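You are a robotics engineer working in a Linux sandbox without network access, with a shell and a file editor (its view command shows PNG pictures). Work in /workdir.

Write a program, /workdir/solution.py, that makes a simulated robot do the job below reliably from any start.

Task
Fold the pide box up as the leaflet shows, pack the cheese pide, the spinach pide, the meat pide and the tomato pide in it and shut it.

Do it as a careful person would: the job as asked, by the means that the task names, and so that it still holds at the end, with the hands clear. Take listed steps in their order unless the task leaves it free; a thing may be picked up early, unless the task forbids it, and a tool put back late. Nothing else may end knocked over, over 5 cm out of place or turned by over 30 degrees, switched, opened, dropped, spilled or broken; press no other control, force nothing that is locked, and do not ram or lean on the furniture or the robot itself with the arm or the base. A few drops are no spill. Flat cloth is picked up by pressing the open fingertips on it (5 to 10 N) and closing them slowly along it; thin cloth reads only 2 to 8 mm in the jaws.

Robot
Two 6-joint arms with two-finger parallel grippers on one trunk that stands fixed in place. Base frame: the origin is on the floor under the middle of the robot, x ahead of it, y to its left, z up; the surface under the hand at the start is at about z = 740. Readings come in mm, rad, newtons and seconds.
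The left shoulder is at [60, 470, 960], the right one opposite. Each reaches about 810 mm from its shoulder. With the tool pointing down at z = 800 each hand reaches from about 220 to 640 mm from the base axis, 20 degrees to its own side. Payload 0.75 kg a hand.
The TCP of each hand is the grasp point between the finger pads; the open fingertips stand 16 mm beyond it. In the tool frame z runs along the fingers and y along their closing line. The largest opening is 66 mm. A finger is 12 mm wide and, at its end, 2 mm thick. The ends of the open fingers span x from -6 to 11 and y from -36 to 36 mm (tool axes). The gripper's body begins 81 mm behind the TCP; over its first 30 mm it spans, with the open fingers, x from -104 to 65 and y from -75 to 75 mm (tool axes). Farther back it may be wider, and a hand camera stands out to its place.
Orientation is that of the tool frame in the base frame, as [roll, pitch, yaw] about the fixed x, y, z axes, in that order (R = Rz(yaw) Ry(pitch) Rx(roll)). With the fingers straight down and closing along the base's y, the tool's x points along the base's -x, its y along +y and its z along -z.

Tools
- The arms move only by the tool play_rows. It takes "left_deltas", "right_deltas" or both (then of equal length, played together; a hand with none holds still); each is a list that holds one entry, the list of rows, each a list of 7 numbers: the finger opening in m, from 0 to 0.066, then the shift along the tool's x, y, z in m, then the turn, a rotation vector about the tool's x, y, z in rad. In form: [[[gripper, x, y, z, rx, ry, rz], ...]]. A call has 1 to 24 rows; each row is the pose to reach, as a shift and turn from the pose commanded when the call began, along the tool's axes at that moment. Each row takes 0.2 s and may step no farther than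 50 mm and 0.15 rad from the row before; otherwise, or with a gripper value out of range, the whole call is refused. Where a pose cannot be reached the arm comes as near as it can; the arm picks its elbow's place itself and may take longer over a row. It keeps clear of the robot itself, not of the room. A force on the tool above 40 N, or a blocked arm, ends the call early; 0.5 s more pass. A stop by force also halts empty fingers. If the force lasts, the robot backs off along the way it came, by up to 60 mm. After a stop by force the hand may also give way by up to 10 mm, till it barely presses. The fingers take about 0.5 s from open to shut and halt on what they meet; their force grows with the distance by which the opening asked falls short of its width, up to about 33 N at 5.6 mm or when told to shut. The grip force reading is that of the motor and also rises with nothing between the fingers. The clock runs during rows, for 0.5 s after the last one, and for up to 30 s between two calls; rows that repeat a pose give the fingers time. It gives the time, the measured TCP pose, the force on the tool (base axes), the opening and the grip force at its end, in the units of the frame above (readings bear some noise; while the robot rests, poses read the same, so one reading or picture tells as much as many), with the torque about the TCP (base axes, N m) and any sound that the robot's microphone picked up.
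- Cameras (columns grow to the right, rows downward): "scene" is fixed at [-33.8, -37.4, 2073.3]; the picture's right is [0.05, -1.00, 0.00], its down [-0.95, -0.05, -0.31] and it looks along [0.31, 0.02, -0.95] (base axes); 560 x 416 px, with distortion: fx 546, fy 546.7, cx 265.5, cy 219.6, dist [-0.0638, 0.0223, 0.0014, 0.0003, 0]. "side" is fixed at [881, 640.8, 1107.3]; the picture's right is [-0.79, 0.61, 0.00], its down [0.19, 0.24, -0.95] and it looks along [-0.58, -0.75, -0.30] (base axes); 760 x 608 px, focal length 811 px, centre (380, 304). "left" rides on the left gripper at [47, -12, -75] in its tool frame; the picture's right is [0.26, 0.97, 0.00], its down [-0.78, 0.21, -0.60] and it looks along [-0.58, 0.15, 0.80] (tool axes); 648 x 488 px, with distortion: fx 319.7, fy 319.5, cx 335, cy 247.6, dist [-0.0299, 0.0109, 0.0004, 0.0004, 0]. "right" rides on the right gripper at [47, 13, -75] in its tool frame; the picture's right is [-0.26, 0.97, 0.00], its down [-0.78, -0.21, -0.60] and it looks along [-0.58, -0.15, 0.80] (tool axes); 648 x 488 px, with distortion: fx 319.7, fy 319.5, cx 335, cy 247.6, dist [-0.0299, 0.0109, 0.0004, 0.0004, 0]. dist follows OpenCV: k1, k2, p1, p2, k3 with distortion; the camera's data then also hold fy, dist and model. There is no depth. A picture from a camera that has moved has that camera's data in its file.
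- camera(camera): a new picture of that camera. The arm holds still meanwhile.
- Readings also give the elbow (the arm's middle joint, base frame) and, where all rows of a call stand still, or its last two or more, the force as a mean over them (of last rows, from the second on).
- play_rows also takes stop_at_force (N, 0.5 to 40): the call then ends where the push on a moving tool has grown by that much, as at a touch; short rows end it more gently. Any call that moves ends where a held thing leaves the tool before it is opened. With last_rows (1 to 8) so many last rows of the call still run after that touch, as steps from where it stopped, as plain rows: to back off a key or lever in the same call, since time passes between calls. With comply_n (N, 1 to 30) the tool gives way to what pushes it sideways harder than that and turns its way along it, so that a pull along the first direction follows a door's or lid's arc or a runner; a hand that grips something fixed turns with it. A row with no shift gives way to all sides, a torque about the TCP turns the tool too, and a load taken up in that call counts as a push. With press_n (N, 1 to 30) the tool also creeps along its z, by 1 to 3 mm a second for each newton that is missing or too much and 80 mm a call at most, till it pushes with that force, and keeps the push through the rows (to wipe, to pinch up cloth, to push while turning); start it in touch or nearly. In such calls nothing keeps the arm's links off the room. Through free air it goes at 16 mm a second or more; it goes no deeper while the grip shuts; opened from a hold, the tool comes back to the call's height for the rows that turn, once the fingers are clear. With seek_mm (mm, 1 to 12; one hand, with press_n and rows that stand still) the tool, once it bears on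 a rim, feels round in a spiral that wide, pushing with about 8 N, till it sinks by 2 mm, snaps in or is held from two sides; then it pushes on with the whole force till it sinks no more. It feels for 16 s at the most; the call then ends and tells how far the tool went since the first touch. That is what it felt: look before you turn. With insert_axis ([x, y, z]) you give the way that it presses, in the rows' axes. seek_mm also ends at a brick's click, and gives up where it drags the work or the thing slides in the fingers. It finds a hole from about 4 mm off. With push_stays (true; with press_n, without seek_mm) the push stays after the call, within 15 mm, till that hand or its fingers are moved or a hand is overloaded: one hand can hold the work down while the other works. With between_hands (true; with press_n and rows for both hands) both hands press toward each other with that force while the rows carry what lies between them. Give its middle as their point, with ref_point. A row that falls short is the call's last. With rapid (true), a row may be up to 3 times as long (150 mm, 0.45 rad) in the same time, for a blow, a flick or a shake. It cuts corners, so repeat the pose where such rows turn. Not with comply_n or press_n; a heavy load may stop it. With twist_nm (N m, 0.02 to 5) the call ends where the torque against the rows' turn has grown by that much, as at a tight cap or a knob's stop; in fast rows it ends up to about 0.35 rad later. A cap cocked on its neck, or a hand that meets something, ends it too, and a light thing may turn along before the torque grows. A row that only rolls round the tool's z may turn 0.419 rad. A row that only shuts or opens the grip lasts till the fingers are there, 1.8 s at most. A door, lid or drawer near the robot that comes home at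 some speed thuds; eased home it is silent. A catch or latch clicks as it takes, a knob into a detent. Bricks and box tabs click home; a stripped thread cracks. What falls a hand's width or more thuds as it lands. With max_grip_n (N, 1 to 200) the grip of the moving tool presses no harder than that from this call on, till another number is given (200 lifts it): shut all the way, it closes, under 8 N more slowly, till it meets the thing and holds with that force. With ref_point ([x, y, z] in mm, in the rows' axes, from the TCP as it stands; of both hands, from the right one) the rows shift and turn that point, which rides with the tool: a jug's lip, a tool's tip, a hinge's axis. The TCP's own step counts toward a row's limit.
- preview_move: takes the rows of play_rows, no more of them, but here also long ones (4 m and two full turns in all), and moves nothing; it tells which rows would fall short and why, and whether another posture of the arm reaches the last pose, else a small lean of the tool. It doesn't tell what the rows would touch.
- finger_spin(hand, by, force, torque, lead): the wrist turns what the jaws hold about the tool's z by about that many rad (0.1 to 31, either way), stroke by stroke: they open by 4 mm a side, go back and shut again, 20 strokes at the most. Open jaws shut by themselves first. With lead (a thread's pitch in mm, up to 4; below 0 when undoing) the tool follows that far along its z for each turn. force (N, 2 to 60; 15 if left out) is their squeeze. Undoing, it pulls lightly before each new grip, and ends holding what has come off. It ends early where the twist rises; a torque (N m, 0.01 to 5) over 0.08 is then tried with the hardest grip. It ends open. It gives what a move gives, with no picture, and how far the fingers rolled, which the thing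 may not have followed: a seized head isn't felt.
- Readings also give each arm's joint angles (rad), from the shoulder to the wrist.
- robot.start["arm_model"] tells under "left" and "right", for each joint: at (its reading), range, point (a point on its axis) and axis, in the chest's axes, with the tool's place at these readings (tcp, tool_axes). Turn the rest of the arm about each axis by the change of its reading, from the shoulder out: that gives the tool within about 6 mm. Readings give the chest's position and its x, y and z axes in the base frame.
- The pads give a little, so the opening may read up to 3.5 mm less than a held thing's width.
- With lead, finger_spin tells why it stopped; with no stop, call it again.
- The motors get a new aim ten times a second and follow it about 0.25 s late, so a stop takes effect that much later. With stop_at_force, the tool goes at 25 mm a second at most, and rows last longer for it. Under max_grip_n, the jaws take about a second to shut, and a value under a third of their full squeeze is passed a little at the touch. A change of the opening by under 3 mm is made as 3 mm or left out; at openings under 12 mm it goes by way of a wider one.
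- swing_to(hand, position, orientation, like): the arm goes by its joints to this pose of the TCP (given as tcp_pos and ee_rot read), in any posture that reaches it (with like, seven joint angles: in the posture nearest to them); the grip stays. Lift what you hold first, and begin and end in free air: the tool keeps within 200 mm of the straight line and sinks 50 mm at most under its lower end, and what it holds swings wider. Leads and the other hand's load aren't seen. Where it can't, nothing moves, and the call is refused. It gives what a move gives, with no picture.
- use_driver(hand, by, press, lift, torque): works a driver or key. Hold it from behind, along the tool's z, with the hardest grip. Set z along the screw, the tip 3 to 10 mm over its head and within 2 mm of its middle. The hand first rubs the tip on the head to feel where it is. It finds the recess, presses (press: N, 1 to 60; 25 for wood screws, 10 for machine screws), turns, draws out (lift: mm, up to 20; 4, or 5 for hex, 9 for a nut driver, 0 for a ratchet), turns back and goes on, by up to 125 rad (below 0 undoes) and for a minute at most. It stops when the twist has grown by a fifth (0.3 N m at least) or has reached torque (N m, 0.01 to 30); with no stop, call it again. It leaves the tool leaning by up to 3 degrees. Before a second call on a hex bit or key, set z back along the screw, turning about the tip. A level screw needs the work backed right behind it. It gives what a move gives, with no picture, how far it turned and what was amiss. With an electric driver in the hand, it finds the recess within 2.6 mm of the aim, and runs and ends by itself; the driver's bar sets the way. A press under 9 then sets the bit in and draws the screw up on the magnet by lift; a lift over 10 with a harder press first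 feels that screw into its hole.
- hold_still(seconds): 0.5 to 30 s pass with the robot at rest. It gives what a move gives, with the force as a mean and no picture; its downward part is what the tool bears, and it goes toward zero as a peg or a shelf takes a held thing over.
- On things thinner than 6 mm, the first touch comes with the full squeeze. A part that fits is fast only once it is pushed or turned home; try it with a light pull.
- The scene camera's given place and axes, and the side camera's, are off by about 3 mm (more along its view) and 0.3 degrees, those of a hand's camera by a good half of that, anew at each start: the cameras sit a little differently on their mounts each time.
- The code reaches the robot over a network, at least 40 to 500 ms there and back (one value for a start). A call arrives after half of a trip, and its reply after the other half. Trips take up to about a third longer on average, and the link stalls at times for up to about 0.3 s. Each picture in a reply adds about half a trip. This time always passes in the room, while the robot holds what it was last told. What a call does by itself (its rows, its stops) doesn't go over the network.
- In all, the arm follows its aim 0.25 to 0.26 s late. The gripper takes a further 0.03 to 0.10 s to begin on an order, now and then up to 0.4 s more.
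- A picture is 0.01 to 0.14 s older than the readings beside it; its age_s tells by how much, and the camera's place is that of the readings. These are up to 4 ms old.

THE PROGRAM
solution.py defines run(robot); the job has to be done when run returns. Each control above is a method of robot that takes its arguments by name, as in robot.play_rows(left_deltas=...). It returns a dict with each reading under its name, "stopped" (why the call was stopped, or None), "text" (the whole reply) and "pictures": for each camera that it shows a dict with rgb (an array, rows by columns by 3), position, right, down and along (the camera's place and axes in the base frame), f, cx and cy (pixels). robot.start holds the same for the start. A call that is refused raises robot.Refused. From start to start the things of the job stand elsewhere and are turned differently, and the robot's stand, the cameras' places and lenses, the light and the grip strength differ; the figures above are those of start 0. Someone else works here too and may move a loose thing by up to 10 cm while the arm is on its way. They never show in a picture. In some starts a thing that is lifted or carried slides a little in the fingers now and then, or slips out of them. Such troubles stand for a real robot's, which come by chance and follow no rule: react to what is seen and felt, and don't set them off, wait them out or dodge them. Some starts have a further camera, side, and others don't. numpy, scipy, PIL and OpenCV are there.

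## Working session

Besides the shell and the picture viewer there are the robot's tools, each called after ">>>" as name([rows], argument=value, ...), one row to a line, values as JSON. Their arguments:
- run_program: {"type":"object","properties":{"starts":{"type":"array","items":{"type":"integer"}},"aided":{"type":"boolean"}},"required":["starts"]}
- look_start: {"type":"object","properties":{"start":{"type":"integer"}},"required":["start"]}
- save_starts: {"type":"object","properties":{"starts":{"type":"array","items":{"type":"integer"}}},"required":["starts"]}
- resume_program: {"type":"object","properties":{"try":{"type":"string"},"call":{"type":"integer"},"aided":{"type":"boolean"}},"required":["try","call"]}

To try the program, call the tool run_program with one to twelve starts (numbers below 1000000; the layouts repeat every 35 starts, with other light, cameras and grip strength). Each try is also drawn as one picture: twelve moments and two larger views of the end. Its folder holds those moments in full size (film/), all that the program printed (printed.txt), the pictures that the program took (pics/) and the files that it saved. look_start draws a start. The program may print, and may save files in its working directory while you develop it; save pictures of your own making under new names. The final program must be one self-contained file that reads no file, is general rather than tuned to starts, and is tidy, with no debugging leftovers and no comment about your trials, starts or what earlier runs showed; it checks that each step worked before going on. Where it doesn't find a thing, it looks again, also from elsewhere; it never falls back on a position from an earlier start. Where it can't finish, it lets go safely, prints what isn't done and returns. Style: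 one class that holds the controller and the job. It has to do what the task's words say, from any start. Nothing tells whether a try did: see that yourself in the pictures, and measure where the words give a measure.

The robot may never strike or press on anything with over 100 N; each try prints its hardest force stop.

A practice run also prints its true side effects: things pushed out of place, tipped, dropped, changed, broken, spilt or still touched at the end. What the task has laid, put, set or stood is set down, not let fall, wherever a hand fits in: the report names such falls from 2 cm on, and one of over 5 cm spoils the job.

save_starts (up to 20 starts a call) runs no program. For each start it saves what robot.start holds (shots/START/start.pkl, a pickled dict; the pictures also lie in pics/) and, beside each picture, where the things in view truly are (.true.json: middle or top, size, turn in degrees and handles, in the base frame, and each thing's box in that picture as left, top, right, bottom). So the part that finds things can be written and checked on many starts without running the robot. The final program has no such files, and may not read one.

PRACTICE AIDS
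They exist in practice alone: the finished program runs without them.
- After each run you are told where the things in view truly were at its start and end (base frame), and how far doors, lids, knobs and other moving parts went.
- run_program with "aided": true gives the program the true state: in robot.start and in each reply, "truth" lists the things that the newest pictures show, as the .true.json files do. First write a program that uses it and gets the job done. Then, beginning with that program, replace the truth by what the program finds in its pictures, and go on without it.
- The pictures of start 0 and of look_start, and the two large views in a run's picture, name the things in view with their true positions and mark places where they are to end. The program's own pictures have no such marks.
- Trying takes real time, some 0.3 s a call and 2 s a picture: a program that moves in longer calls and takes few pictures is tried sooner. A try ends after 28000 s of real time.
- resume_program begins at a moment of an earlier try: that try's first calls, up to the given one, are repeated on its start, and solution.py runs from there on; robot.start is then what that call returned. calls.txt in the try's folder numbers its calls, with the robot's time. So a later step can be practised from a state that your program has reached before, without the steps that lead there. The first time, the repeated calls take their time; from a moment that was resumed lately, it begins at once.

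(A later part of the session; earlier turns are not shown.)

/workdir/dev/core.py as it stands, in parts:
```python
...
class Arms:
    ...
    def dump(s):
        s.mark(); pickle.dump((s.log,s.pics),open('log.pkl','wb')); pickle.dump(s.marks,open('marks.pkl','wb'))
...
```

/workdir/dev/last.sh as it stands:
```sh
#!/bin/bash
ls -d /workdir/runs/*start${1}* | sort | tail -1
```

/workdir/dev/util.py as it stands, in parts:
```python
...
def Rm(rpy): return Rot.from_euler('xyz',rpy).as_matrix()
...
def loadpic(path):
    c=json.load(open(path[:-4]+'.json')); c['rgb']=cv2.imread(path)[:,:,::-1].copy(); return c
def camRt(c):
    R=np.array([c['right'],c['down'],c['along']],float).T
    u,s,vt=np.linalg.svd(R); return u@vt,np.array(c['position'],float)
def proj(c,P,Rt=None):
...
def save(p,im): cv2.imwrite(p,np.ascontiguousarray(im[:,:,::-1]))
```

```bash
cd /workdir; cat $(dev/last.sh 25)/out.txt
```

```text
[3 6s]  left tip [-10.13 109.97   4.81] err [-0.09  0.04  1.01] F [-1.46 -1.39 10.21] gap 0.0 17.8
[3 6s]  right tip [-12.48 -90.43   1.54] err [-2.39 -0.45 -2.23] F [-0.73  0.29  6.3 ] gap 0.0 18.8
[5 9s] dragged box ([330.0, -60.0, 741.0], 7.0, 0) {}
[5 9s]    fit [329.79 -59.94] 7.4 12 0.5
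[7 11s] dragged box ([329.0, -61.0, 742.0], 7.0, 0) {}
[7 11s]    fit [329.07 -60.98] 7.2 12 0.6
[7 11s] MARK dragged 7
[10 16s] holds left tip [-28.6    8.17   6.02] err [ 1.34 -1.73  2.21] F [ 0.75 -1.1  12.1 ] gap 0.0 17.6
[13 20s]  right tip [ 131.18 -145.59    7.28] err [ 0.24  0.26 -0.93] F [-3.09 -1.99  0.04] gap 65.5 0.1
[14 22s] outer right tip [ 130.87 -145.16    0.04] err [-0.14  0.59 -0.18] F [ 0.89 -0.22 16.41] gap 65.3 0.1
[15 23s] inner right tip [130.24 -80.61   0.03] err [-0.52  0.81 -2.88] F [-3.6  -1.3   9.98] gap 65.5 0.1
[16 24s] level right tip [130.57 -80.49   2.85] err [-0.14  1.08 -0.13] F [ 2.79  2.68 21.29] gap 65.1 0.0
[16 24s] phi 0.20542191564241086 outer above table 0.2880923147034764 dz -3.000842269801165
[17 26s] squeezed right tip [130.42 -80.73   3.03] err [-0.36  0.49  0.08] F [-7.29 -3.13 17.  ] gap 56.4 0.1
[18 28s] 36 right tip [129.2  -81.02   3.51] err [-1.41 -0.96 -1.26] F [-9.07 -7.41 17.86] gap 54.5 0.0
[19 28s]  box ([329.0, -61.0, 741.0], 7.0, 0) {}
[20 31s] released right tip [129.98 -80.92   3.57] err [-1.02 -0.84 -1.14] F [7.31 4.31 9.26] gap 64.9 0.1
[21 31s]  box ([329.0, -61.0, 741.0], 7.0, 0) {}
[21 31s] MARK prised 21
[24 37s] before right front ear right tip [ 143.63 -142.33   13.97] err [ 6.89  1.45 11.81] F [-1.93  0.32  0.17] gap 44.9 0.0
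[25 40s] pinched right tip [ 133.02 -110.89   30.38] err [-2.78 -1.08 -7.31] F [-2.63 -1.12  0.29] gap 0.0 19.4
[26 45s] 85 right tip [  65.71 -112.99   19.7 ] err [-5.56 -1.15 -3.85] F [-3.03 -1.9  -1.21] gap 0.0 18.9
[27 45s]  box ([329.0, -61.0, 741.0], 7.0, 0) {}
[28 49s] 136 right tip [  99.57 -133.53   20.  ] err [ 1.34 -0.19  5.7 ] F [-0.67  0.6  -0.38] gap 0.0 19.1
[29 49s]  box ([329.0, -61.0, 741.0], 7.0, 0) {}
[31 57s] 162 right tip [101.03 -33.09  34.6 ] err [ 2.99  0.77 13.07] F [-6.51 -4.52  0.73] gap 0.0 19.3
[32 57s]  box ([329.0, -61.0, 741.0], 7.0, 0) {}
[34 61s] raised box ([329.0, -61.0, 741.0], 7.0, 0) {}
[34 61s]    fit [329.3  -61.26] 7.2 12 0.4
[34 61s] MARK raisedright side 34
[35 63s] MARK far 35
[38 69s] wall right tip [125.14 -37.94  32.12] err [3.29 1.63 2.4 ] F [-3.17 -2.14  0.96] gap 0.0 19.2
[41 72s] carried box ([329.0, -61.0, 741.0], 7.0, 0) {}
[41 72s]    fit [329.23 -60.89] 7.2 11 0.6
[41 72s] MARK carried 41
[44 76s] holds left tip [31.84  8.89  5.88] err [ 1.78 -1.03  2.09] F [ 1.47 -0.69 10.7 ] gap 0.0 17.7
[47 82s]  right tip [-127.77 -140.98   10.62] err [2.77 4.62 1.7 ] F [-1.99 -0.9  -0.63] gap 66.0 0.0
[48 84s] outer right tip [-127.7  -141.04    4.85] err [2.92 4.57 3.88] F [-1.56 -3.55 18.1 ] gap 66.0 0.1
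[49 85s] inner right tip [-127.42  -76.26    5.4 ] err [3.41 4.62 0.05] F [-0.68  0.94  7.17] gap 65.8 0.0
[50 86s] level right tip [-127.48  -76.24    4.56] err [ 3.3   4.59 -0.68] F [4.46 5.52 9.34] gap 66.0 0.0
[50 86s] phi 1.1291424668457655 outer above table 0.7510289446724983 dz -2.3351038940805147
[51 87s] squeezed right tip [-128.32  -78.09    4.41] err [ 2.75  2.2  -0.52] F [ 0.09 -1.81 12.22] gap 58.0 0.1
[52 90s] 36 right tip [-128.82  -77.82    5.16] err [ 1.58  2.35 -0.94] F [-4.32 -3.78  9.23] gap 54.3 0.1
[53 90s]  box ([330.0, -62.0, 741.0], 7.0, 0) {}
[54 93s] released right tip [-128.19  -78.23    4.69] err [ 2.71  1.65 -1.81] F [ 1.25  6.14 11.23] gap 65.1 0.0
[55 93s]  box ([330.0, -62.0, 741.0], 7.0, 0) {}
[55 93s] MARK prised2 55
[58 99s] before left front ear right tip [-131.73 -140.65    6.95] err [3.89 4.1  3.36] F [-1.51  0.54 -1.45] gap 45.1 0.1
[59 102s] pinched right tip [-137.94 -111.49   39.61] err [-1.66 -0.48  0.08] F [-0.7  -0.35 -1.01] gap 0.0 16.2
[60 107s] 85 right tip [ -65.94 -103.36   31.16] err [3.91 8.5  9.38] F [-2.39 -2.12 -0.75] gap 0.0 16.6
[61 107s]  box ([330.0, -62.0, 741.0], 7.0, 0) {}
[62 111s] 136 right tip [ -98.14 -131.     13.98] err [1.25 4.16 1.24] F [-4.28 -1.19  1.39] gap 0.0 17.3
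[63 111s]  box ([330.0, -62.0, 741.0], 7.0, 0) {}
[65 119s] 162 right tip [-96.77 -21.66  31.71] err [ 0.05 10.15 12.32] F [0.69 1.05 1.2 ] gap 0.0 16.2
[66 119s]  box ([330.0, -62.0, 741.0], 7.0, 0) {}
[68 123s] raised box ([330.0, -62.0, 741.0], 7.0, 0) {}
[68 123s]    fit [330.3  -62.18] 7.2 12 0.7
[68 123s] MARK raisedleft side 68
[68 123s] MARK near 68
[68 123s] MARK end 68
```

```bash
cd /workdir; cat dev/jl.py; python3 - <<'EOF'
import sys; sys.path.insert(0,'dev')
from core import *
log,pics=pickle.load(open('runs/032_start25/log.pkl','rb'))
for i,(h,aim,q,side,bias,F,learn,c) in enumerate(log):
    if h=='right': print(i,int(learn),np.round(aim,2),'err',np.round((q-aim)*1000).astype(int),'side',np.round(side,1),'q-c',np.round((q-c)*1000).astype(int),'bias',np.round(bias*1000).astype(int))
EOF
```

```text
import pickle,sys
sys.path.insert(0,'/workdir/dev')
from core import *
np.set_printoptions(precision=1,suppress=True,linewidth=200)
d=pickle.load(open(f'{sys.argv[1]}/log.pkl','rb'))[0]; prev={}
I=lambda v:' '.join(f'{x:4.0f}' for x in v)
for h,aim,q,side,bias,W,l,c in d:
    if h[0] in sys.argv[2]:
        print(h[0],'dq',I((aim-prev.get(h,aim))*1000),'|e',I((q-aim)*1000),'|q-c',I((q-c)*1000),'|tau',jac(h,q).T@W,'side',side[:3],'b',I(bias[[1,2,7,8]]*1000),int(l))
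    prev[h]=aim
1 1 [ 0.7  0.5  1.8  0.8  0.7 -0.1] err [  1   5  -2 -15   7  13] side [-1.  1.  1.  1. -1. -1.] q-c [  4  -7  -9 -18  12  16] bias [0 0 0 0 0 0 0 0 0 0 0 0]
3 1 [ 0.7  0.6  1.8  0.8  0.6 -0.2] err [-1  1  3  0  0 -3] side [-0.   1.  -0.9  1.  -1.  -1. ] q-c [-1 -5 13 -4  6  0] bias [ 0  5  3 -1  0  0  0 -1 -1  0  0  0]
5 0 [ 0.7  0.6  1.8  0.9  0.6 -0.3] err [-1  4  4  8  1 -9] side [ 0.   1.  -0.2  1.  -1.  -1. ] q-c [ -1 -13   4  11   8  -6] bias [ 0  5  3 -1  0  0  0 -2  0  0  0  0]
7 0 [ 0.7  0.5  2.2  1.4  0.4 -0.6] err [ -5   4   0  16  -2 -18] side [ 1. -1.  1.  1. -1. -1.] q-c [ -7  21  -7  16   7 -15] bias [ 0  5  3 -1  0  0  0 -2  0  0  0  0]
9 0 [ 0.7  0.3  2.2  1.   0.4 -0.2] err [ -1   6   4  25  -1 -25] side [ 0. -1. -1. -1.  1.  1.] q-c [  0  30  15  27  -4 -27] bias [ 0  5  3 -1  0  0  0 -2  0  0  0  0]
13 1 [0.6 0.7 1.4 0.1 1.  0.5] err [ -2  -3  18  12 -14  -4] side [-1.  1. -1. -1.  1.  1.] q-c [  1  -8  29  14 -17  -7] bias [ 0  5  3 -1  0  0  0 -2  0  0  0  0]
14 1 [0.6 0.8 1.4 0.1 0.9 0.4] err [ 0  2 -1  1  3 -2] side [ 0.  1.  1.  1. -1. -1.] q-c [ 0  1 -7 -3  7  2] bias [ 0  9  5  0 -3  0  0 -3  4  2  2  1]
15 1 [0.6 0.8 1.4 0.1 0.9 0.4] err [ 1  3 -2  2  3  0] side [ 0.4  1.  -0.3  0.6 -1.  -0.6] q-c [-1  3  7 -1  7  1] bias [ 0  9  5  0 -3  0  0 -3  4  2  2  0]
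16 0 [0.6 0.8 1.4 0.1 0.9 0.4] err [ 1  1 -2  1  3 -2] side [ 0.   1.   1.   0.4 -1.  -0.4] q-c [  1 -23 -18  -2   8  -2] bias [ 0 10  6  0 -3  0  0 -3  4  2  2  0]
17 0 [ 0.7  0.8  1.3 -0.   1.   0.6] err [ 1  9 -7  0  6 -3] side [ 1.  1. -1. -1.  1.  1.] q-c [ -2 -17  -1   9  -4  -5] bias [ 0 10  6  0 -3  0  0 -3  4  2  2  0]
18 0 [ 0.7  0.8  1.3 -0.   1.   0.6] err [  1   7 -13   4  14  -6] side [-1.  1.  1.  1. -1. -1.] q-c [  4 -27 -33   6  16  -2] bias [ 0 10  6  0 -3  0  0 -3  4  2  2  0]
19 0 [ 0.7  0.8  1.3 -0.   1.   0.6] err [ 0  4 -7  0  9 -5] side [ 0.8  1.  -1.  -0.7  0.9  0.8] q-c [ -2 -30  -4   9  -1  -6] bias [ 0 10  6  0 -3  0  0 -3  4  2  2  0]
20 0 [ 0.9  1.2  0.5 -0.5  1.7  0.8] err [-12 -60 108  42 -73   9] side [ 1.  1. -1. -1.  1. -1.] q-c [-15 -93 114  23 -74  12] bias [ 0 10  6  0 -3  0  0 -3  4  2  2  0]
21 0 [ 0.8  0.9  1.1 -0.2  1.2  0.7] err [-13 -28  54  33 -59 -18] side [-1.  -1.   1.   0.3 -1.  -0.7] q-c [-11 -19  34  26 -53 -15] bias [ 0 10  6  0 -3  0  0 -3  4  2  2  0]
22 1 [ 0.8  0.9  1.1 -0.2  1.3  0.7] err [-13 -36  58  31 -53 -19] side [ 0.  -1.  -0.3  0.2  1.  -0.8] q-c [-13   8  68  30 -61 -16] bias [ 0 10  6  0 -3  0  0 -3  4  2  2  0]
23 1 [ 0.4  0.7  1.6  0.8  0.8 -0.2] err [-17  27  17  60  16 -71] side [-1.  1.  1.  1.  1. -1.] q-c [-13  47  -8  59  -7 -66] bias [  0  14 -13   3 -13   2   1 -17   5   1   6   1]
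24 1 [ 0.4  0.8  1.6  0.8  0.8 -0.3] err [-11 -14  -1  49   6 -48] side [ 0.  1. -1.  1. -1. -1.] q-c [-14  50 -15  50  18 -53] bias [ -3  57 -25   4   1  -5  -1 -19   3   0   6  -2]
25 0 [ 0.4  0.7  1.6  0.8  0.8 -0.2] err [-11  18   6  41   9 -56] side [ 1. -1. -1. -1.  1.  1.] q-c [-17  95 -21  49   7 -65] bias [ -4  62 -39   6   8  -9  -1 -18   3   0   6  -3]
26 0 [ 0.7  0.7  1.5  0.   1.  -0.1] err [-11  -9  35  42 -27 -51] side [ 1.  1. -1. -1.  1.  1.] q-c [-24  52   2  44 -34 -60] bias [ -4  62 -39   6   8  -9  -1 -18   3   0   6  -3]
27 0 [ 0.9  0.6  2.1 -1.9  0.5  1. ] err [ -24  -24   25 -112  -32  112] side [ 1.  1.  1. -1.  1.  1.] q-c [ -30   44  -24 -104  -33  104] bias [ -4  62 -39   6   8  -9  -1 -18   3   0   6  -3]
28 0 [0.8 0.9 1.1 0.1 1.2 1.9] err [-12 -44  40  29 -37 -39] side [-1.   1.  -1.  -0.4  1.   1. ] q-c [-13  25  13  36 -39 -47] bias [ -4  62 -39   6   8  -9  -1 -18   3   0   6  -3]
29 0 [0.8 0.7 1.4 0.1 1.1 0.6] err [-15 -11  46  27 -43 -38] side [-1.  -1.  -1.  -0.9  1.   0.7] q-c [-16  66  19  35 -44 -47] bias [ -4  62 -39   6   8  -9  -1 -18   3   0   6  -3]
31 1 [ 0.7  0.9  0.9  0.3  1.3 -1.1] err [-13 -34  32  24 -15 -30] side [-1.  1. -1.  1.  1. -1.] q-c [-14  35   5  28 -17 -39] bias [ -4  62 -39   6   8  -9  -1 -18   3   0   6  -3]
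32 1 [ 0.7  0.9  1.   0.3  1.2 -1.1] err [ -9  -3   0  24 -14 -23] side [ 1.  1.  1.  1. -1. -1.] q-c [-16  58 -62  33   7 -33] bias [ -6  56 -50  10   9 -10  -1 -17   5  -1   6  -3]
33 0 [ 0.7  0.9  1.   0.3  1.2 -1.1] err [ -9  -2   0  24 -10 -27] side [0. 0. 0. 0. 0. 0.] q-c [-16  70 -56  37  -4 -38] bias [ -7  59 -56  13   4 -12   1 -16   5  -2   5  -4]
34 1 [ 0.6  0.9  1.   0.3  1.2 -1.1] err [ -6   4 -16  21  -8 -32] side [-1.   1.  -1.   0.4 -0.7  1. ] q-c [ -9  68 -59  34   4 -42] bias [ -7  59 -56  13   4 -12   1 -16   5  -2   5  -4]
35 0 [ 0.6  0.9  0.9  0.3  1.3 -1.1] err [ -5  25  -2  16   2 -17] side [-1. -1. -1. -1.  1.  1.] q-c [ -9 105 -50  31  -3 -33] bias [ -8  58 -59  14   4 -15   1 -16   3  -2   5  -1]
39 1 [0.9 0.3 2.1 0.4 0.9 0.5] err [-21  22  45  25 -52 -71] side [ 1. -1.  1.  1. -1.  1.] q-c [-32  85 -25  39 -37 -88] bias [ -8  58 -59  14   4 -15   1 -16   3  -2   5  -1]
40 1 [0.9 0.4 2.1 0.4 0.8 0.4] err [ -4 -17  14  24 -13 -40] side [ 0.   1.   0.7  1.  -1.  -1. ] q-c [-13  17   2  42 -12 -50] bias [ -9  35  -6  18  -8 -16   3 -12   2  -2   4   4]
41 1 [0.9 0.5 2.1 0.4 0.8 0.4] err [ -3  -2  -5  24  -8 -37] side [ 0.5  1.  -0.9  1.  -1.  -1. ] q-c [-14  12   5  41 -13 -50] bias [ -8  18   0  17 -14 -18   2 -10   3  -3   3   3]
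42 0 [0.9 0.5 2.1 0.4 0.8 0.4] err [ -5  -7  -4  22   0 -36] side [ 0.   1.   0.2  1.  -1.  -1. ] q-c [-13 -16  -8  45  -2 -41] bias [ -8  10   2  17 -16 -19   2  -9   3  -3   3   2]
43 0 [0.9 0.5 2.  0.3 0.8 0.6] err [  0   1  -8  13 -11 -13] side [ 1.  1. -1. -1.  1.  1.] q-c [-14 -10  -1  39 -30 -46] bias [ -8  10   2  17 -16 -19   2  -9   3  -3   3   2]
44 0 [0.9 0.5 2.  0.3 0.8 0.6] err [ -1   4  -7  12 -13 -11] side [ 0.4 -0.4 -0.2 -1.   1.   1. ] q-c [-12   2 -10  41 -30 -46] bias [ -8  10   2  17 -16 -19   2  -9   3  -3   3   2]
45 0 [0.9 0.5 2.  0.3 0.8 0.6] err [ -3   5  -8   2  -3 -10] side [ 0.9  1.  -1.  -0.7  0.3  1. ] q-c [-16 -11  -2  31 -15 -44] bias [ -8  10   2  17 -16 -19   2  -9   3  -3   3   2]
46 0 [ 1.1  0.8  1.6 -0.   1.5  1.1] err [ -5 -24  28   7 -54  -7] side [ 1.  1. -1. -1.  1.  1.] q-c [-18 -40  36  25 -63 -40] bias [ -8  10   2  17 -16 -19   2  -9   3  -3   3   2]
47 0 [1.  0.6 1.9 0.1 1.1 0.9] err [-15 -14  24  24 -52 -44] side [-1.  -1.   1.  -1.  -1.  -0.8] q-c [-18 -10   8  49 -52 -72] bias [ -8  10   2  17 -16 -19   2  -9   3  -3   3   2]
48 1 [1.  0.6 1.9 0.1 1.1 0.9] err [-15 -12  27  14 -42 -30] side [ 0.  -1.   0.  -0.2  1.   0.5] q-c [-23  14  29  31 -65 -51] bias [ -8  10   2  17 -16 -19   2  -9   3  -3   3   2]
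49 1 [ 0.6  0.3  2.4  1.   0.8 -0.5] err [ -27   33    1   62   45 -116] side [-1.  1.  1.  1.  1. -1.] q-c [ -31   32   -3   81   11 -130] bias [ -8   2   6  18 -25 -19   2 -11   3  -3   6   2]
50 1 [ 0.6  0.4  2.4  1.1  0.8 -0.6] err [-16  10  -4  48  28 -82] side [-0.  1. -1.  1. -1. -1.] q-c [ -32    3   22   72   48 -100] bias [-15  -5  14  25   9 -23   0 -12   3  -2   5   2]
51 0 [ 0.7  0.4  2.3  1.1  0.8 -0.5] err [-17  16   1  25  30 -52] side [ 1. -1. -1. -1.  1.  1.] q-c [-37   8  27  52  48 -85] bias [-18 -16  15  25  28 -28   0 -12   2  -1   6   2]
52 0 [0.9 0.4 2.1 0.1 0.6 1.4] err [ -18  -32   21  100  -53 -107] side [ 1.  1. -1. -1.  1.  1.] q-c [ -31  -51   49  133  -31 -140] bias [-18 -16  15  25  28 -28   0 -12   2  -1   6   2]
53 0 [0.7 0.7 1.8 0.5 1.3 1.9] err [  1 -14  11  19 -24 -50] side [-1.  1. -1.  1.  1. -1.] q-c [-14 -31  36  42  -6 -73] bias [-18 -16  15  25  28 -28   0 -12   2  -1   6   2]
54 0 [ 1.2  0.5  1.8 -0.2  0.8 -0.1] err [ -3 -50  38  31 -77 -30] side [ 1.  -0.5  1.  -1.  -1.  -1. ] q-c [-23 -54  44  58 -37 -53] bias [-18 -16  15  25  28 -28   0 -12   2  -1   6   2]
55 0 [ 1.   0.3  1.9 -0.   0.8  0.9] err [-15 -21  27  61 -55 -67] side [-0.1 -1.  -1.  -0.1  1.   0.1] q-c [-32 -26  53  87 -37 -95] bias [-18 -16  15  25  28 -28   0 -12   2  -1   6   2]
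```

```bash
cd /workdir; python3 - <<'EOF'
import sys; sys.path.insert(0,'dev')
from util import *
rows=[]
for h in ('left','right'):
  for k in (-1,1):
    ims=[]
    for s in (0,1,2,3,4,5,16,17,25,30):
        c=loadpic(f'shots/{s}/pics/000_{h}.png'); st=pickle.load(open(f'shots/{s}/start.pkl','rb'))
        p=np.array(st[h+'_tcp_pos']); R=Rm(st[h+'_ee_rot']); Rc,t=camRt(c)
        if k<0: print(h,s,R.T@(t-p),np.degrees(Rot.from_matrix(R.T@Rc).as_rotvec()),c['f'],c['cx'],c['cy'],c['rgb'].shape,st[h+'_finger_gap'])
        uv=proj(c,np.array([[-4,k*33,16],[6,k*33,16],[1,k*33,0]])@R.T+p); m=uv[:2].mean(0).round().astype(int)
        im=cv2.resize(np.pad(c['rgb'],((40,40),(40,40),(0,0)))[m[1]+15:m[1]+65,m[0]+15:m[0]+65],None,fx=3,fy=3,interpolation=cv2.INTER_CUBIC)
        im=(255*(im/255.)**.6).astype(np.uint8)
        for u in uv: cv2.circle(im,tuple(((u-m+25.5)*3).astype(int)),2,(255,0,0),-1)
        ims.append(im)
    rows.append(np.hstack(ims))
save('/tmp/v.png',np.vstack(rows))
EOF
```

```text
left 0 [ 47.51 -12.48 -75.41] [-31.13 -24.    72.47] 319.7 335.0 247.6 (488, 648, 3) 66.0
left 1 [ 47.14 -13.13 -75.33] [-31.17 -23.88  72.5 ] 319.7 335.0 247.6 (488, 648, 3) 66.0
left 2 [ 46.82 -13.28 -75.29] [-31.24 -23.99  72.51] 319.7 335.0 247.6 (488, 648, 3) 66.0
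left 3 [ 47.   -13.1  -75.55] [-31.12 -24.11  72.55] 319.7 335.0 247.6 (488, 648, 3) 66.0
left 4 [ 47.34 -12.07 -75.6 ] [-31.18 -23.96  72.37] 319.7 335.0 247.6 (488, 648, 3) 66.0
left 5 [ 47.27 -13.36 -75.18] [-31.12 -23.88  72.34] 319.7 335.0 247.6 (488, 648, 3) 66.1
left 16 [ 46.32 -12.48 -75.39] [-31.08 -24.21  72.3 ] 319.7 335.0 247.6 (488, 648, 3) 66.0
left 17 [ 47.14 -12.   -75.31] [-31.12 -24.03  72.39] 319.7 335.0 247.6 (488, 648, 3) 66.1
left 25 [ 47.78 -12.08 -75.11] [-31.15 -23.97  72.44] 319.7 335.0 247.6 (488, 648, 3) 66.0
left 30 [ 47.8  -12.53 -75.32] [-31.11 -23.96  72.46] 319.7 335.0 247.6 (488, 648, 3) 65.9
right 0 [ 46.86  13.12 -76.18] [-25.63 -33.39 100.82] 319.7 335.0 247.6 (488, 648, 3) 66.0
right 1 [ 47.74  12.26 -76.3 ] [-25.67 -33.29 100.77] 319.7 335.0 247.6 (488, 648, 3) 66.0
right 2 [ 47.67  11.97 -76.25] [-25.83 -33.49 100.86] 319.7 335.0 247.6 (488, 648, 3) 66.0
right 3 [ 48.27  12.37 -76.6 ] [-25.7  -33.51 100.89] 319.7 335.0 247.6 (488, 648, 3) 66.0
right 4 [ 46.5   12.87 -76.23] [-25.74 -33.34 100.62] 319.7 335.0 247.6 (488, 648, 3) 66.0
right 5 [ 47.86  12.27 -76.4 ] [-25.66 -33.29 100.83] 319.7 335.0 247.6 (488, 648, 3) 66.1
right 16 [ 46.73  11.72 -76.5 ] [-25.65 -33.52 100.74] 319.7 335.0 247.6 (488, 648, 3) 66.0
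right 17 [ 46.19  12.9  -76.78] [-25.51 -33.39 100.73] 319.7 335.0 247.6 (488, 648, 3) 66.1
right 25 [ 47.49  13.12 -76.09] [-25.66 -33.31 100.74] 319.7 335.0 247.6 (488, 648, 3) 66.0
right 30 [ 47.31  13.16 -76.71] [-25.62 -33.39 100.84] 319.7 335.0 247.6 (488, 648, 3) 65.9
```

View /tmp/v.png

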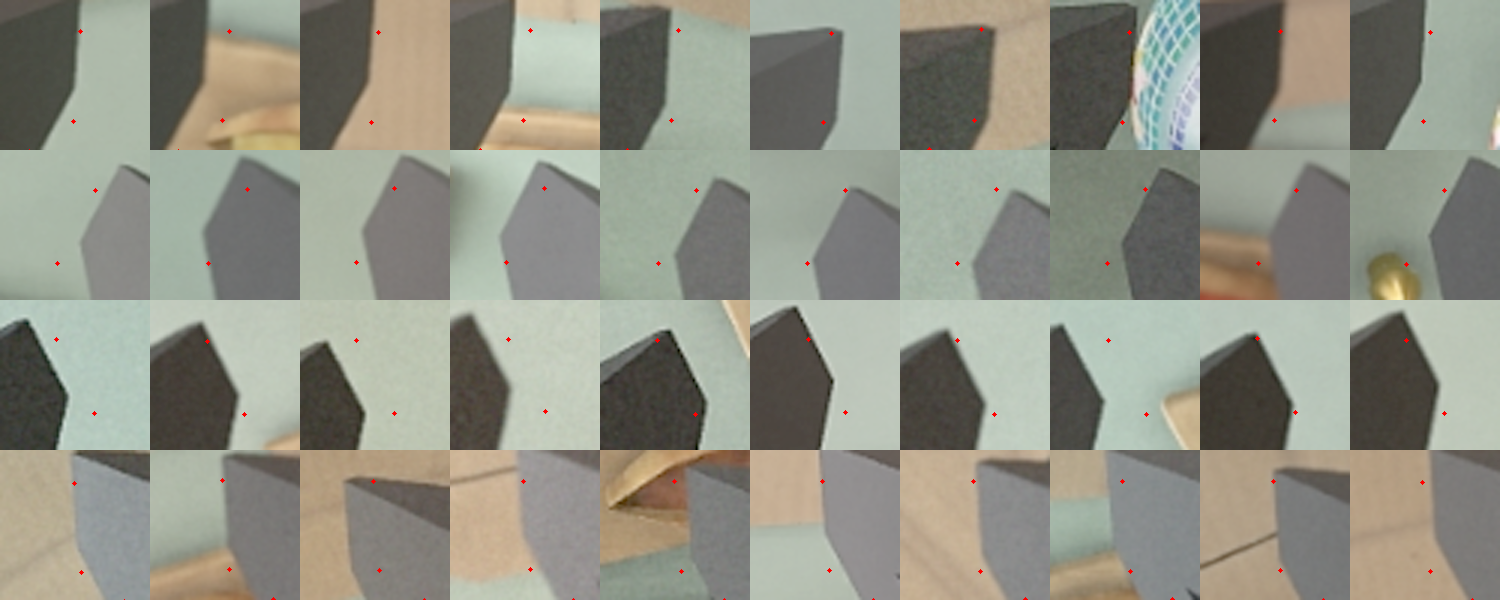

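View /workdir/runs/032_start25/film.png

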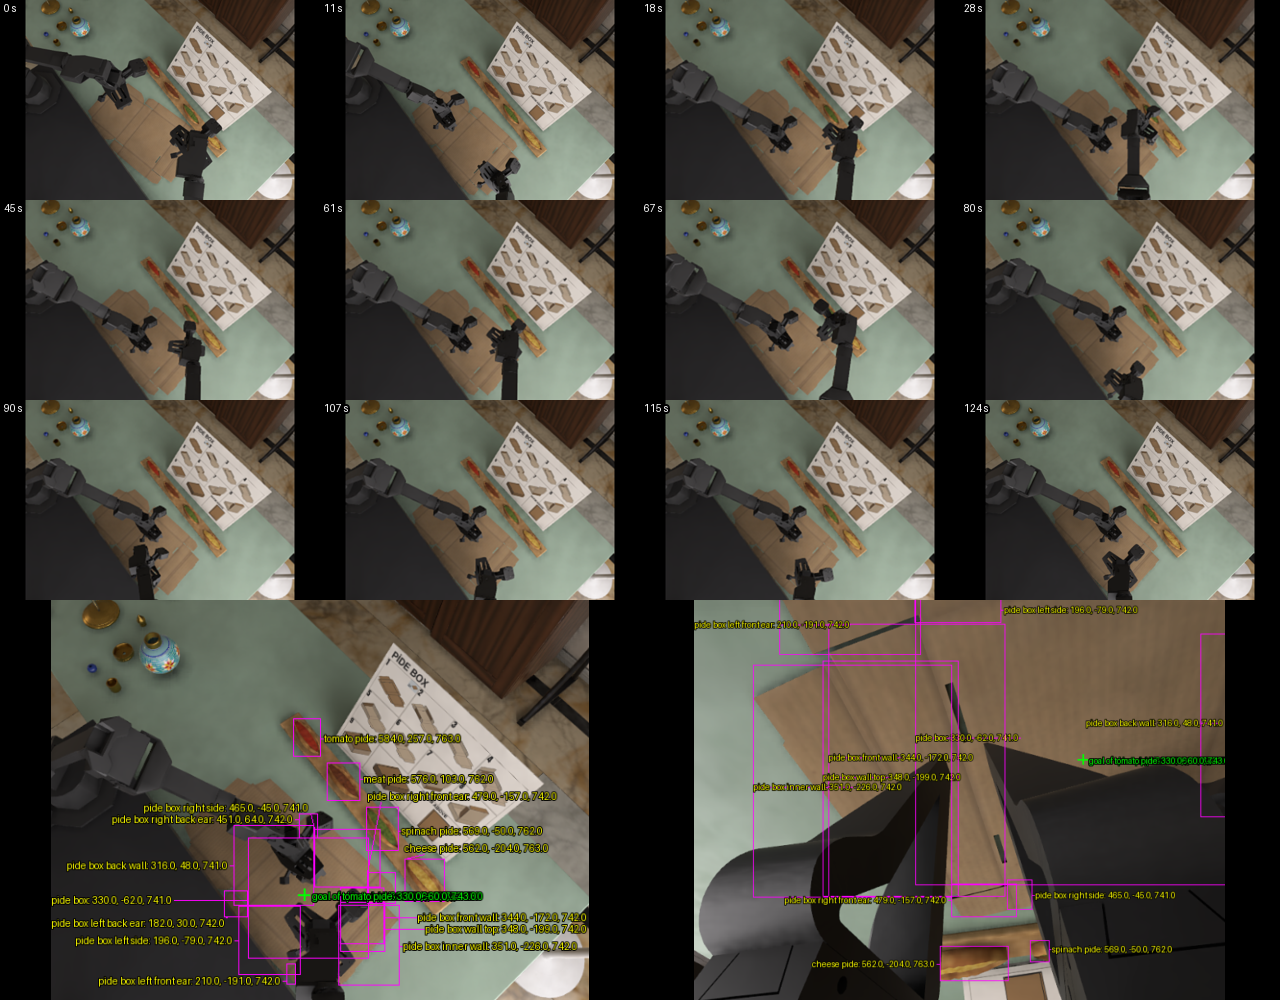

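```bash
cd /workdir; python3 - <<'EOF'
import sys; sys.path.insert(0,'dev')
from util import *
out=[]
for h in ('left','right'):
    c=loadpic(f'shots/5/pics/000_{h}.png'); im=(255*(c['rgb']/255.)**.6).astype(np.uint8); out.append(im)
save('/tmp/v.png',cv2.resize(np.hstack(out),None,fx=1.2,fy=1.2))
import glob
for r in sorted(glob.glob('runs/*start25')):
    try: log,pics=pickle.load(open(r+'/log.pkl','rb')); print(r,[(p['name'][0],p['gap'].get(p['name'])) for p in pics if p['name'] in ('left','right')])
    except Exception as e: pass
EOF
```

```text
runs/006_start25 [('l', 66.0), ('l', 66.0), ('l', 66.0), ('l', 66.0), ('l', 66.0), ('l', 66.0), ('l', 66.0), ('l', 66.0), ('l', 66.0), ('l', 66.0), ('l', 66.0), ('l', 66.0), ('l', 66.0), ('l', 66.0), ('l', 66.0), ('l', 66.0), ('l', 66.0), ('l', 66.0), ('l', 66.0), ('l', 66.0), ('l', 66.0), ('r', 66.0), ('r', 66.0), ('r', 66.0), ('r', 66.0), ('r', 66.0), ('r', 66.0), ('r', 66.0), ('r', 66.0), ('r', 66.0), ('r', 66.0), ('r', 66.0), ('r', 66.0), ('r', 66.0), ('r', 66.0), ('r', 66.0), ('r', 66.0), ('r', 66.0), ('r', 66.0), ('r', 66.0), ('r', 66.0), ('r', 66.0)]
runs/007_start25 [('r', 66.0), ('r', 66.0), ('r', 66.0), ('r', 66.0), ('r', 66.0), ('r', 66.0), ('r', 66.0), ('r', 66.0)]
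runs/008_start25 [('r', 40.0), ('r', 40.0), ('r', 41.4), ('r', 41.4), ('r', 41.6), ('r', 41.4)]
runs/009_start25 [('r', 66.0), ('r', 66.0), ('r', 66.0), ('r', 66.0), ('r', 66.0), ('r', 66.0), ('r', 66.0), ('r', 66.0), ('r', 66.0), ('r', 66.0), ('r', 66.0), ('r', 66.0), ('r', 66.0), ('r', 66.0), ('r', 66.0)]
runs/010_start25 [('r', 51.1), ('r', 51.5), ('r', 63.7), ('r', 63.7)]
runs/011_start25 [('r', 51.8), ('r', 52.0), ('r', 52.4), ('r', 53.6), ('r', 54.1), ('r', 50.1), ('r', 50.1), ('r', 50.1), ('r', 50.1), ('r', 50.1), ('r', 50.1), ('r', 50.1), ('r', 50.1), ('r', 50.1), ('r', 50.1), ('r', 50.1), ('r', 50.1)]
runs/012_start25 [('r', 49.9), ('r', 49.9)]
runs/013_start25 [('r', 66.0), ('r', 66.0), ('r', 66.0), ('r', 66.0), ('r', 66.0)]
runs/014_start25 [('r', 0.0), ('r', 0.0), ('r', 0.0), ('r', 0.0), ('r', 0.0), ('r', 0.0), ('r', 0.0), ('r', 0.0)]
runs/015_start25 [('l', 49.5), ('l', 51.3), ('l', 50.8), ('l', 50.1), ('l', 50.1), ('l', 50.1), ('l', 50.1)]
runs/016_start25 [('l', 49.9), ('l', 51.8), ('l', 51.3), ('l', 52.0), ('l', 52.0), ('l', 50.1), ('l', 50.1), ('l', 50.1)]
runs/017_start25 [('r', 40.2), ('r', 40.5), ('r', 40.5)]
runs/019_start25 [('r', 40.5), ('r', 42.3), ('r', 40.5), ('r', 40.5)]
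runs/020_start25 [('r', 42.1), ('r', 41.9), ('r', 41.6), ('r', 41.4), ('r', 40.5), ('r', 40.5), ('r', 40.5), ('r', 40.5), ('r', 40.5)]
runs/021_start25 [('r', 66.0), ('r', 65.8), ('r', 55.9), ('r', 55.7), ('r', 53.1), ('r', 52.4), ('r', 52.2), ('r', 46.9), ('r', 59.8)]
runs/022_start25 []
runs/023_start25 [('r', 66.0), ('r', 66.0), ('r', 51.5), ('r', 51.5)]
runs/024_start25 [('r', 66.0), ('r', 66.0), ('r', 58.7), ('r', 58.7), ('r', 58.4), ('r', 58.2), ('r', 58.0), ('r', 57.5), ('r', 62.1)]
runs/025_start25 [('r', 65.1), ('r', 38.0), ('r', 8.3), ('r', 5.8), ('r', 3.9), ('r', 2.3), ('r', 2.3), ('r', 2.1), ('r', 39.8)]
runs/026_start25 [('r', 2.3), ('r', 25.1), ('r', 2.1), ('r', 20.0), ('r', 2.1), ('r', 20.0), ('r', 3.0), ('r', 19.8)]
runs/027_start25 [('r', 66.0), ('r', 0.0), ('r', 0.0), ('r', 0.0), ('r', 0.0), ('r', 0.0), ('r', 0.0), ('r', 0.0), ('r', 0.0)]
runs/028_start25 [('r', 0.0), ('r', 0.0), ('r', 0.0), ('r', 0.0), ('r', 0.0), ('r', 0.0), ('r', 0.0), ('r', 0.0), ('r', 0.0), ('r', 0.0), ('r', 0.0), ('r', 0.0)]
runs/029_start25 [('l', 0.0), ('r', 58.2), ('r', 63.9), ('r', 15.0), ('r', 10.3), ('r', 50.4), ('r', 60.5), ('r', 0.0), ('r', 0.0), ('r', 28.3), ('r', 29.9)]
runs/030_start25 [('r', 2.3), ('r', 2.5), ('r', 2.5), ('r', 60.3), ('r', 3.7), ('r', 8.1), ('r', 20.0), ('r', 29.9), ('r', 30.1)]
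runs/031_start25 [('r', 2.3), ('r', 2.5), ('l', 0.0), ('r', 2.1), ('r', 25.1), ('r', 0.0), ('r', 0.0), ('r', 0.0), ('r', 0.0)]
runs/032_start25 [('l', 0.0), ('r', 54.5), ('r', 64.9), ('r', 0.0), ('r', 0.0), ('r', 0.0), ('r', 16.1), ('r', 36.1), ('r', 54.3), ('r', 65.1), ('r', 0.0), ('r', 0.0), ('r', 0.0), ('r', 16.1)]
```

View /tmp/v.png

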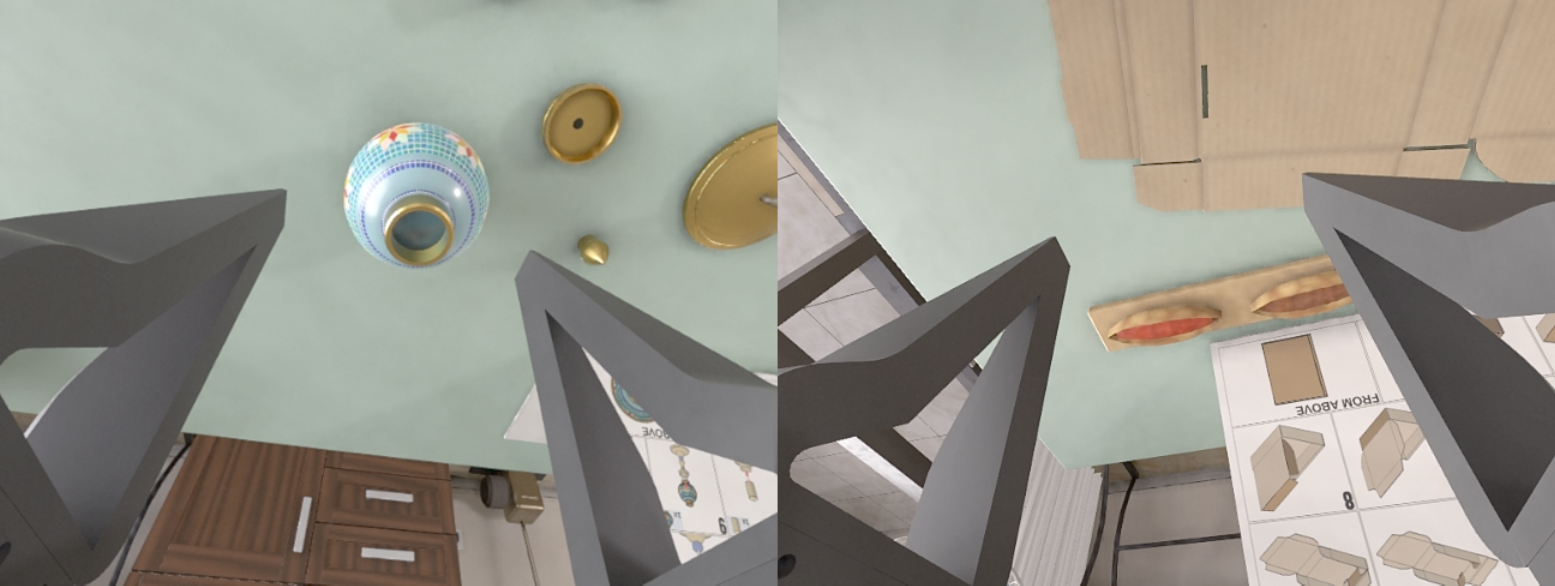

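```bash
cd /workdir; cat > dev/fingerfit.py <<'EOF'
import sys; sys.path.insert(0,'/workdir/dev')
from util import *
from scipy.ndimage import map_coordinates
from scipy.optimize import least_squares
from scipy.sparse import lil_matrix
import glob
views=[]; M={'left':[],'right':[]}
for s in range(35):
    st=pickle.load(open(f'/workdir/shots/{s}/start.pkl','rb'))
    for h in M:
        c=loadpic(f'/workdir/shots/{s}/pics/000_{h}.png'); p=np.array(st[h+'_tcp_pos']); R=Rm(st[h+'_ee_rot']); Rc,t=camRt(c)
        M[h].append(np.r_[R.T@(t-p),Rot.from_matrix(R.T@Rc).as_rotvec()]); views.append((s,h,66.,c))
np.set_printoptions(precision=4)
for h in M: print(h,np.std(M[h],0)); M[h]=np.mean(M[h],0); print(M[h])
for r in ('014','017','015','027','032','011'):
    log,pics=pickle.load(open(glob.glob(f'/workdir/runs/{r}_start25')[0]+'/log.pkl','rb'))
    for p in [p for p in pics if p['name'] in M][-3:]: views.append((25,p['name'],p['gap'][p['name']],p))
def mount(h,x): return Rot.from_rotvec(x[3:]).as_matrix()@Rot.from_rotvec(M[h][3:]).as_matrix(),M[h][:3]+x[:3]
def lines(th,g):
    A=np.array([th[0],th[1],th[2]]); B=np.array([th[3],th[4],th[2]]); A2=np.array([th[5],th[6],-25]); B2=np.array([th[7],th[8],-15]); P=[];T=[]
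    for k in (-1,1):
        for a,b,ts in ((A,A2,np.linspace(.05,1,12)),(A,B,np.linspace(.2,.8,6)),(B,B2,np.linspace(.07,1,12))):
            P+=[(a+(b-a)*t+[0,g/2,0])*[1,k,1] for t in ts]; T+=[(b-a)*[1,k,1]/np.linalg.norm(b-a)]*len(ts)
    return np.array(P),np.array(T)
th=np.array([-1.5,1,15,8,1.5,-14,1,16,12.]); X={(s,h):np.zeros(6) for s in range(35) for h in M}; keys=list(X)
F=[cv2.GaussianBlur(np.log(c['rgb'].astype(np.float32)+10),(0,0),.8) for s,h,g,c in views]
for L in (16,12,9,6,4,3,2,2):
    obs=[]
    for (s,h,g,c),f in zip(views,F):
        P,T=lines(th,g); Rt=mount(h,X[s,h]); uv=proj(c,P,Rt); e=proj(c,P+T*.1,Rt)-uv; e/=np.linalg.norm(e,axis=1)[:,None]; n=np.c_[e[:,1],-e[:,0]]
        d=np.arange(-L-1,L+1.01,.5); S=uv[:,None]+d[None,:,None]*n[:,None]
        v=np.stack([map_coordinates(f[...,i],[S[...,1],S[...,0]],order=1,mode='nearest') for i in range(3)],-1); gr=np.linalg.norm(v[:,4:]-v[:,:-4],axis=2); k=gr.argmax(1)
        w=np.clip(gr-.6*gr.max(1)[:,None],0,None)*(abs(np.arange(gr.shape[1])-k[:,None])<4); dd=(w*d[2:-2]).sum(1)/(w.sum(1)+1e-9)
        ok=gr.max(1)>.15
        if g<20: ok&=np.tile(np.r_[np.zeros(12),np.zeros(6),np.ones(12)],2)>0
        obs.append((n,(uv*n).sum(1)+dd,ok))
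    sc=max(.5,L/5)
    def res(z):
        out=[]
        for (s,h,g,c),(n,t,ok) in zip(views,obs):
            i=9+6*keys.index((s,h)); r=((proj(c,lines(z[:9],g)[0],mount(h,z[i:i+6]))*n).sum(1)-t)*ok/sc; out.append(np.sign(r)*np.sqrt(np.log1p(r*r))*.6)
        return np.concatenate(out+[(z[9:].reshape(-1,6)/[1.5,1.5,1.5,.003,.003,.003]).ravel()])
    Sp=lil_matrix((60*len(views)+420,429))
    for j,(s,h,g,c) in enumerate(views): i=9+6*keys.index((s,h)); Sp[60*j:60*j+60,:9]=1; Sp[60*j:60*j+60,i:i+6]=1
    for j in range(420): Sp[60*len(views)+j,9+j]=1
    z=least_squares(res,np.r_[th,np.concatenate([X[k] for k in keys])],jac_sparsity=Sp,x_scale=np.r_[np.ones(9),np.tile([1,1,1,.003,.003,.003],70)],max_nfev=8).x
    th=z[:9]; X={k:z[9+6*i:15+6*i] for i,k in enumerate(keys)}; r=res(z)[:-420]; print(L,th.round(2),np.median(abs(r[r!=0]))/.6*sc)
for h in M: v=np.array([X[s,h] for s in range(35)]); print(h,'mean',v.mean(0),'sd',v.std(0)); print(' 25',X[25,h])
pickle.dump((th,X,M),open('/workdir/dev/finger.pkl','wb'))
ims=[]
for j in (0,1,14,15,50,51,70,73):
    s,h,g,c=views[j]; im=cv2.resize(c['rgb'],None,fx=2,fy=2)
    for u in proj(c,lines(th,g)[0],mount(h,X[s,h])): cv2.circle(im,tuple((u*2+.5).round().astype(int)),2,(255,0,0),-1)
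    ims.append(im[240:640,300:1050])
save('/tmp/v.png',np.vstack([np.hstack(ims[i:i+2]) for i in range(0,8,2)]))
EOF
time python3 dev/fingerfit.py
```

```text
left [0.479  0.5729 0.1432 0.001  0.0011 0.0012]
[ 47.1224 -12.5544 -75.304   -0.5436  -0.4187   1.2643]
right [0.6342 0.5796 0.2201 0.0012 0.0011 0.0012]
[ 47.1219  12.4435 -76.4779  -0.448   -0.5828   1.7591]
16 [  0.17  -0.65  13.52   9.92  -0.48 -13.77   2.99  15.21  14.06] 0.38546989277267385
12 [ -0.05  -0.64  13.69   9.93  -0.45 -13.83   3.1   15.2   13.76] 0.3010026952651359
9 [ -0.13  -0.59  13.82   9.88  -0.41 -13.87   3.12  15.22  13.71] 0.2378593058919943
6 [ -0.21  -0.55  13.95   9.85  -0.38 -13.87   3.12  15.25  13.62] 0.17693376461828186
4 [ -0.32  -0.47  14.17   9.77  -0.31 -13.93   3.16  15.3   13.45] 0.1432684092533235
3 [ -0.43  -0.39  14.38   9.69  -0.24 -14.01   3.2   15.34  13.33] 0.12793124642970397
2 [ -0.52  -0.33  14.54   9.62  -0.18 -14.09   3.25  15.36  13.28] 0.12026927776938937
2 [ -0.52  -0.33  14.54   9.62  -0.18 -14.09   3.25  15.35  13.28] 0.11994196696809956
left mean [ 0.123   0.4268 -0.5685  0.0003 -0.0001 -0.0017] sd [1.4676 1.2641 1.7297 0.0011 0.0007 0.0015]
 25 [ 0.2726  0.4597 -1.0294  0.0001  0.0015 -0.0025]
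right mean [-0.1225  0.1029  0.5698 -0.0014  0.0001  0.0024] sd [1.4947 1.0974 1.5412 0.0013 0.0006 0.0013]
 25 [ 2.2081  0.2853 -0.3185 -0.0039  0.0008  0.0027]
real	0m28.489s
user	0m28.014s
sys	0m0.563s
```

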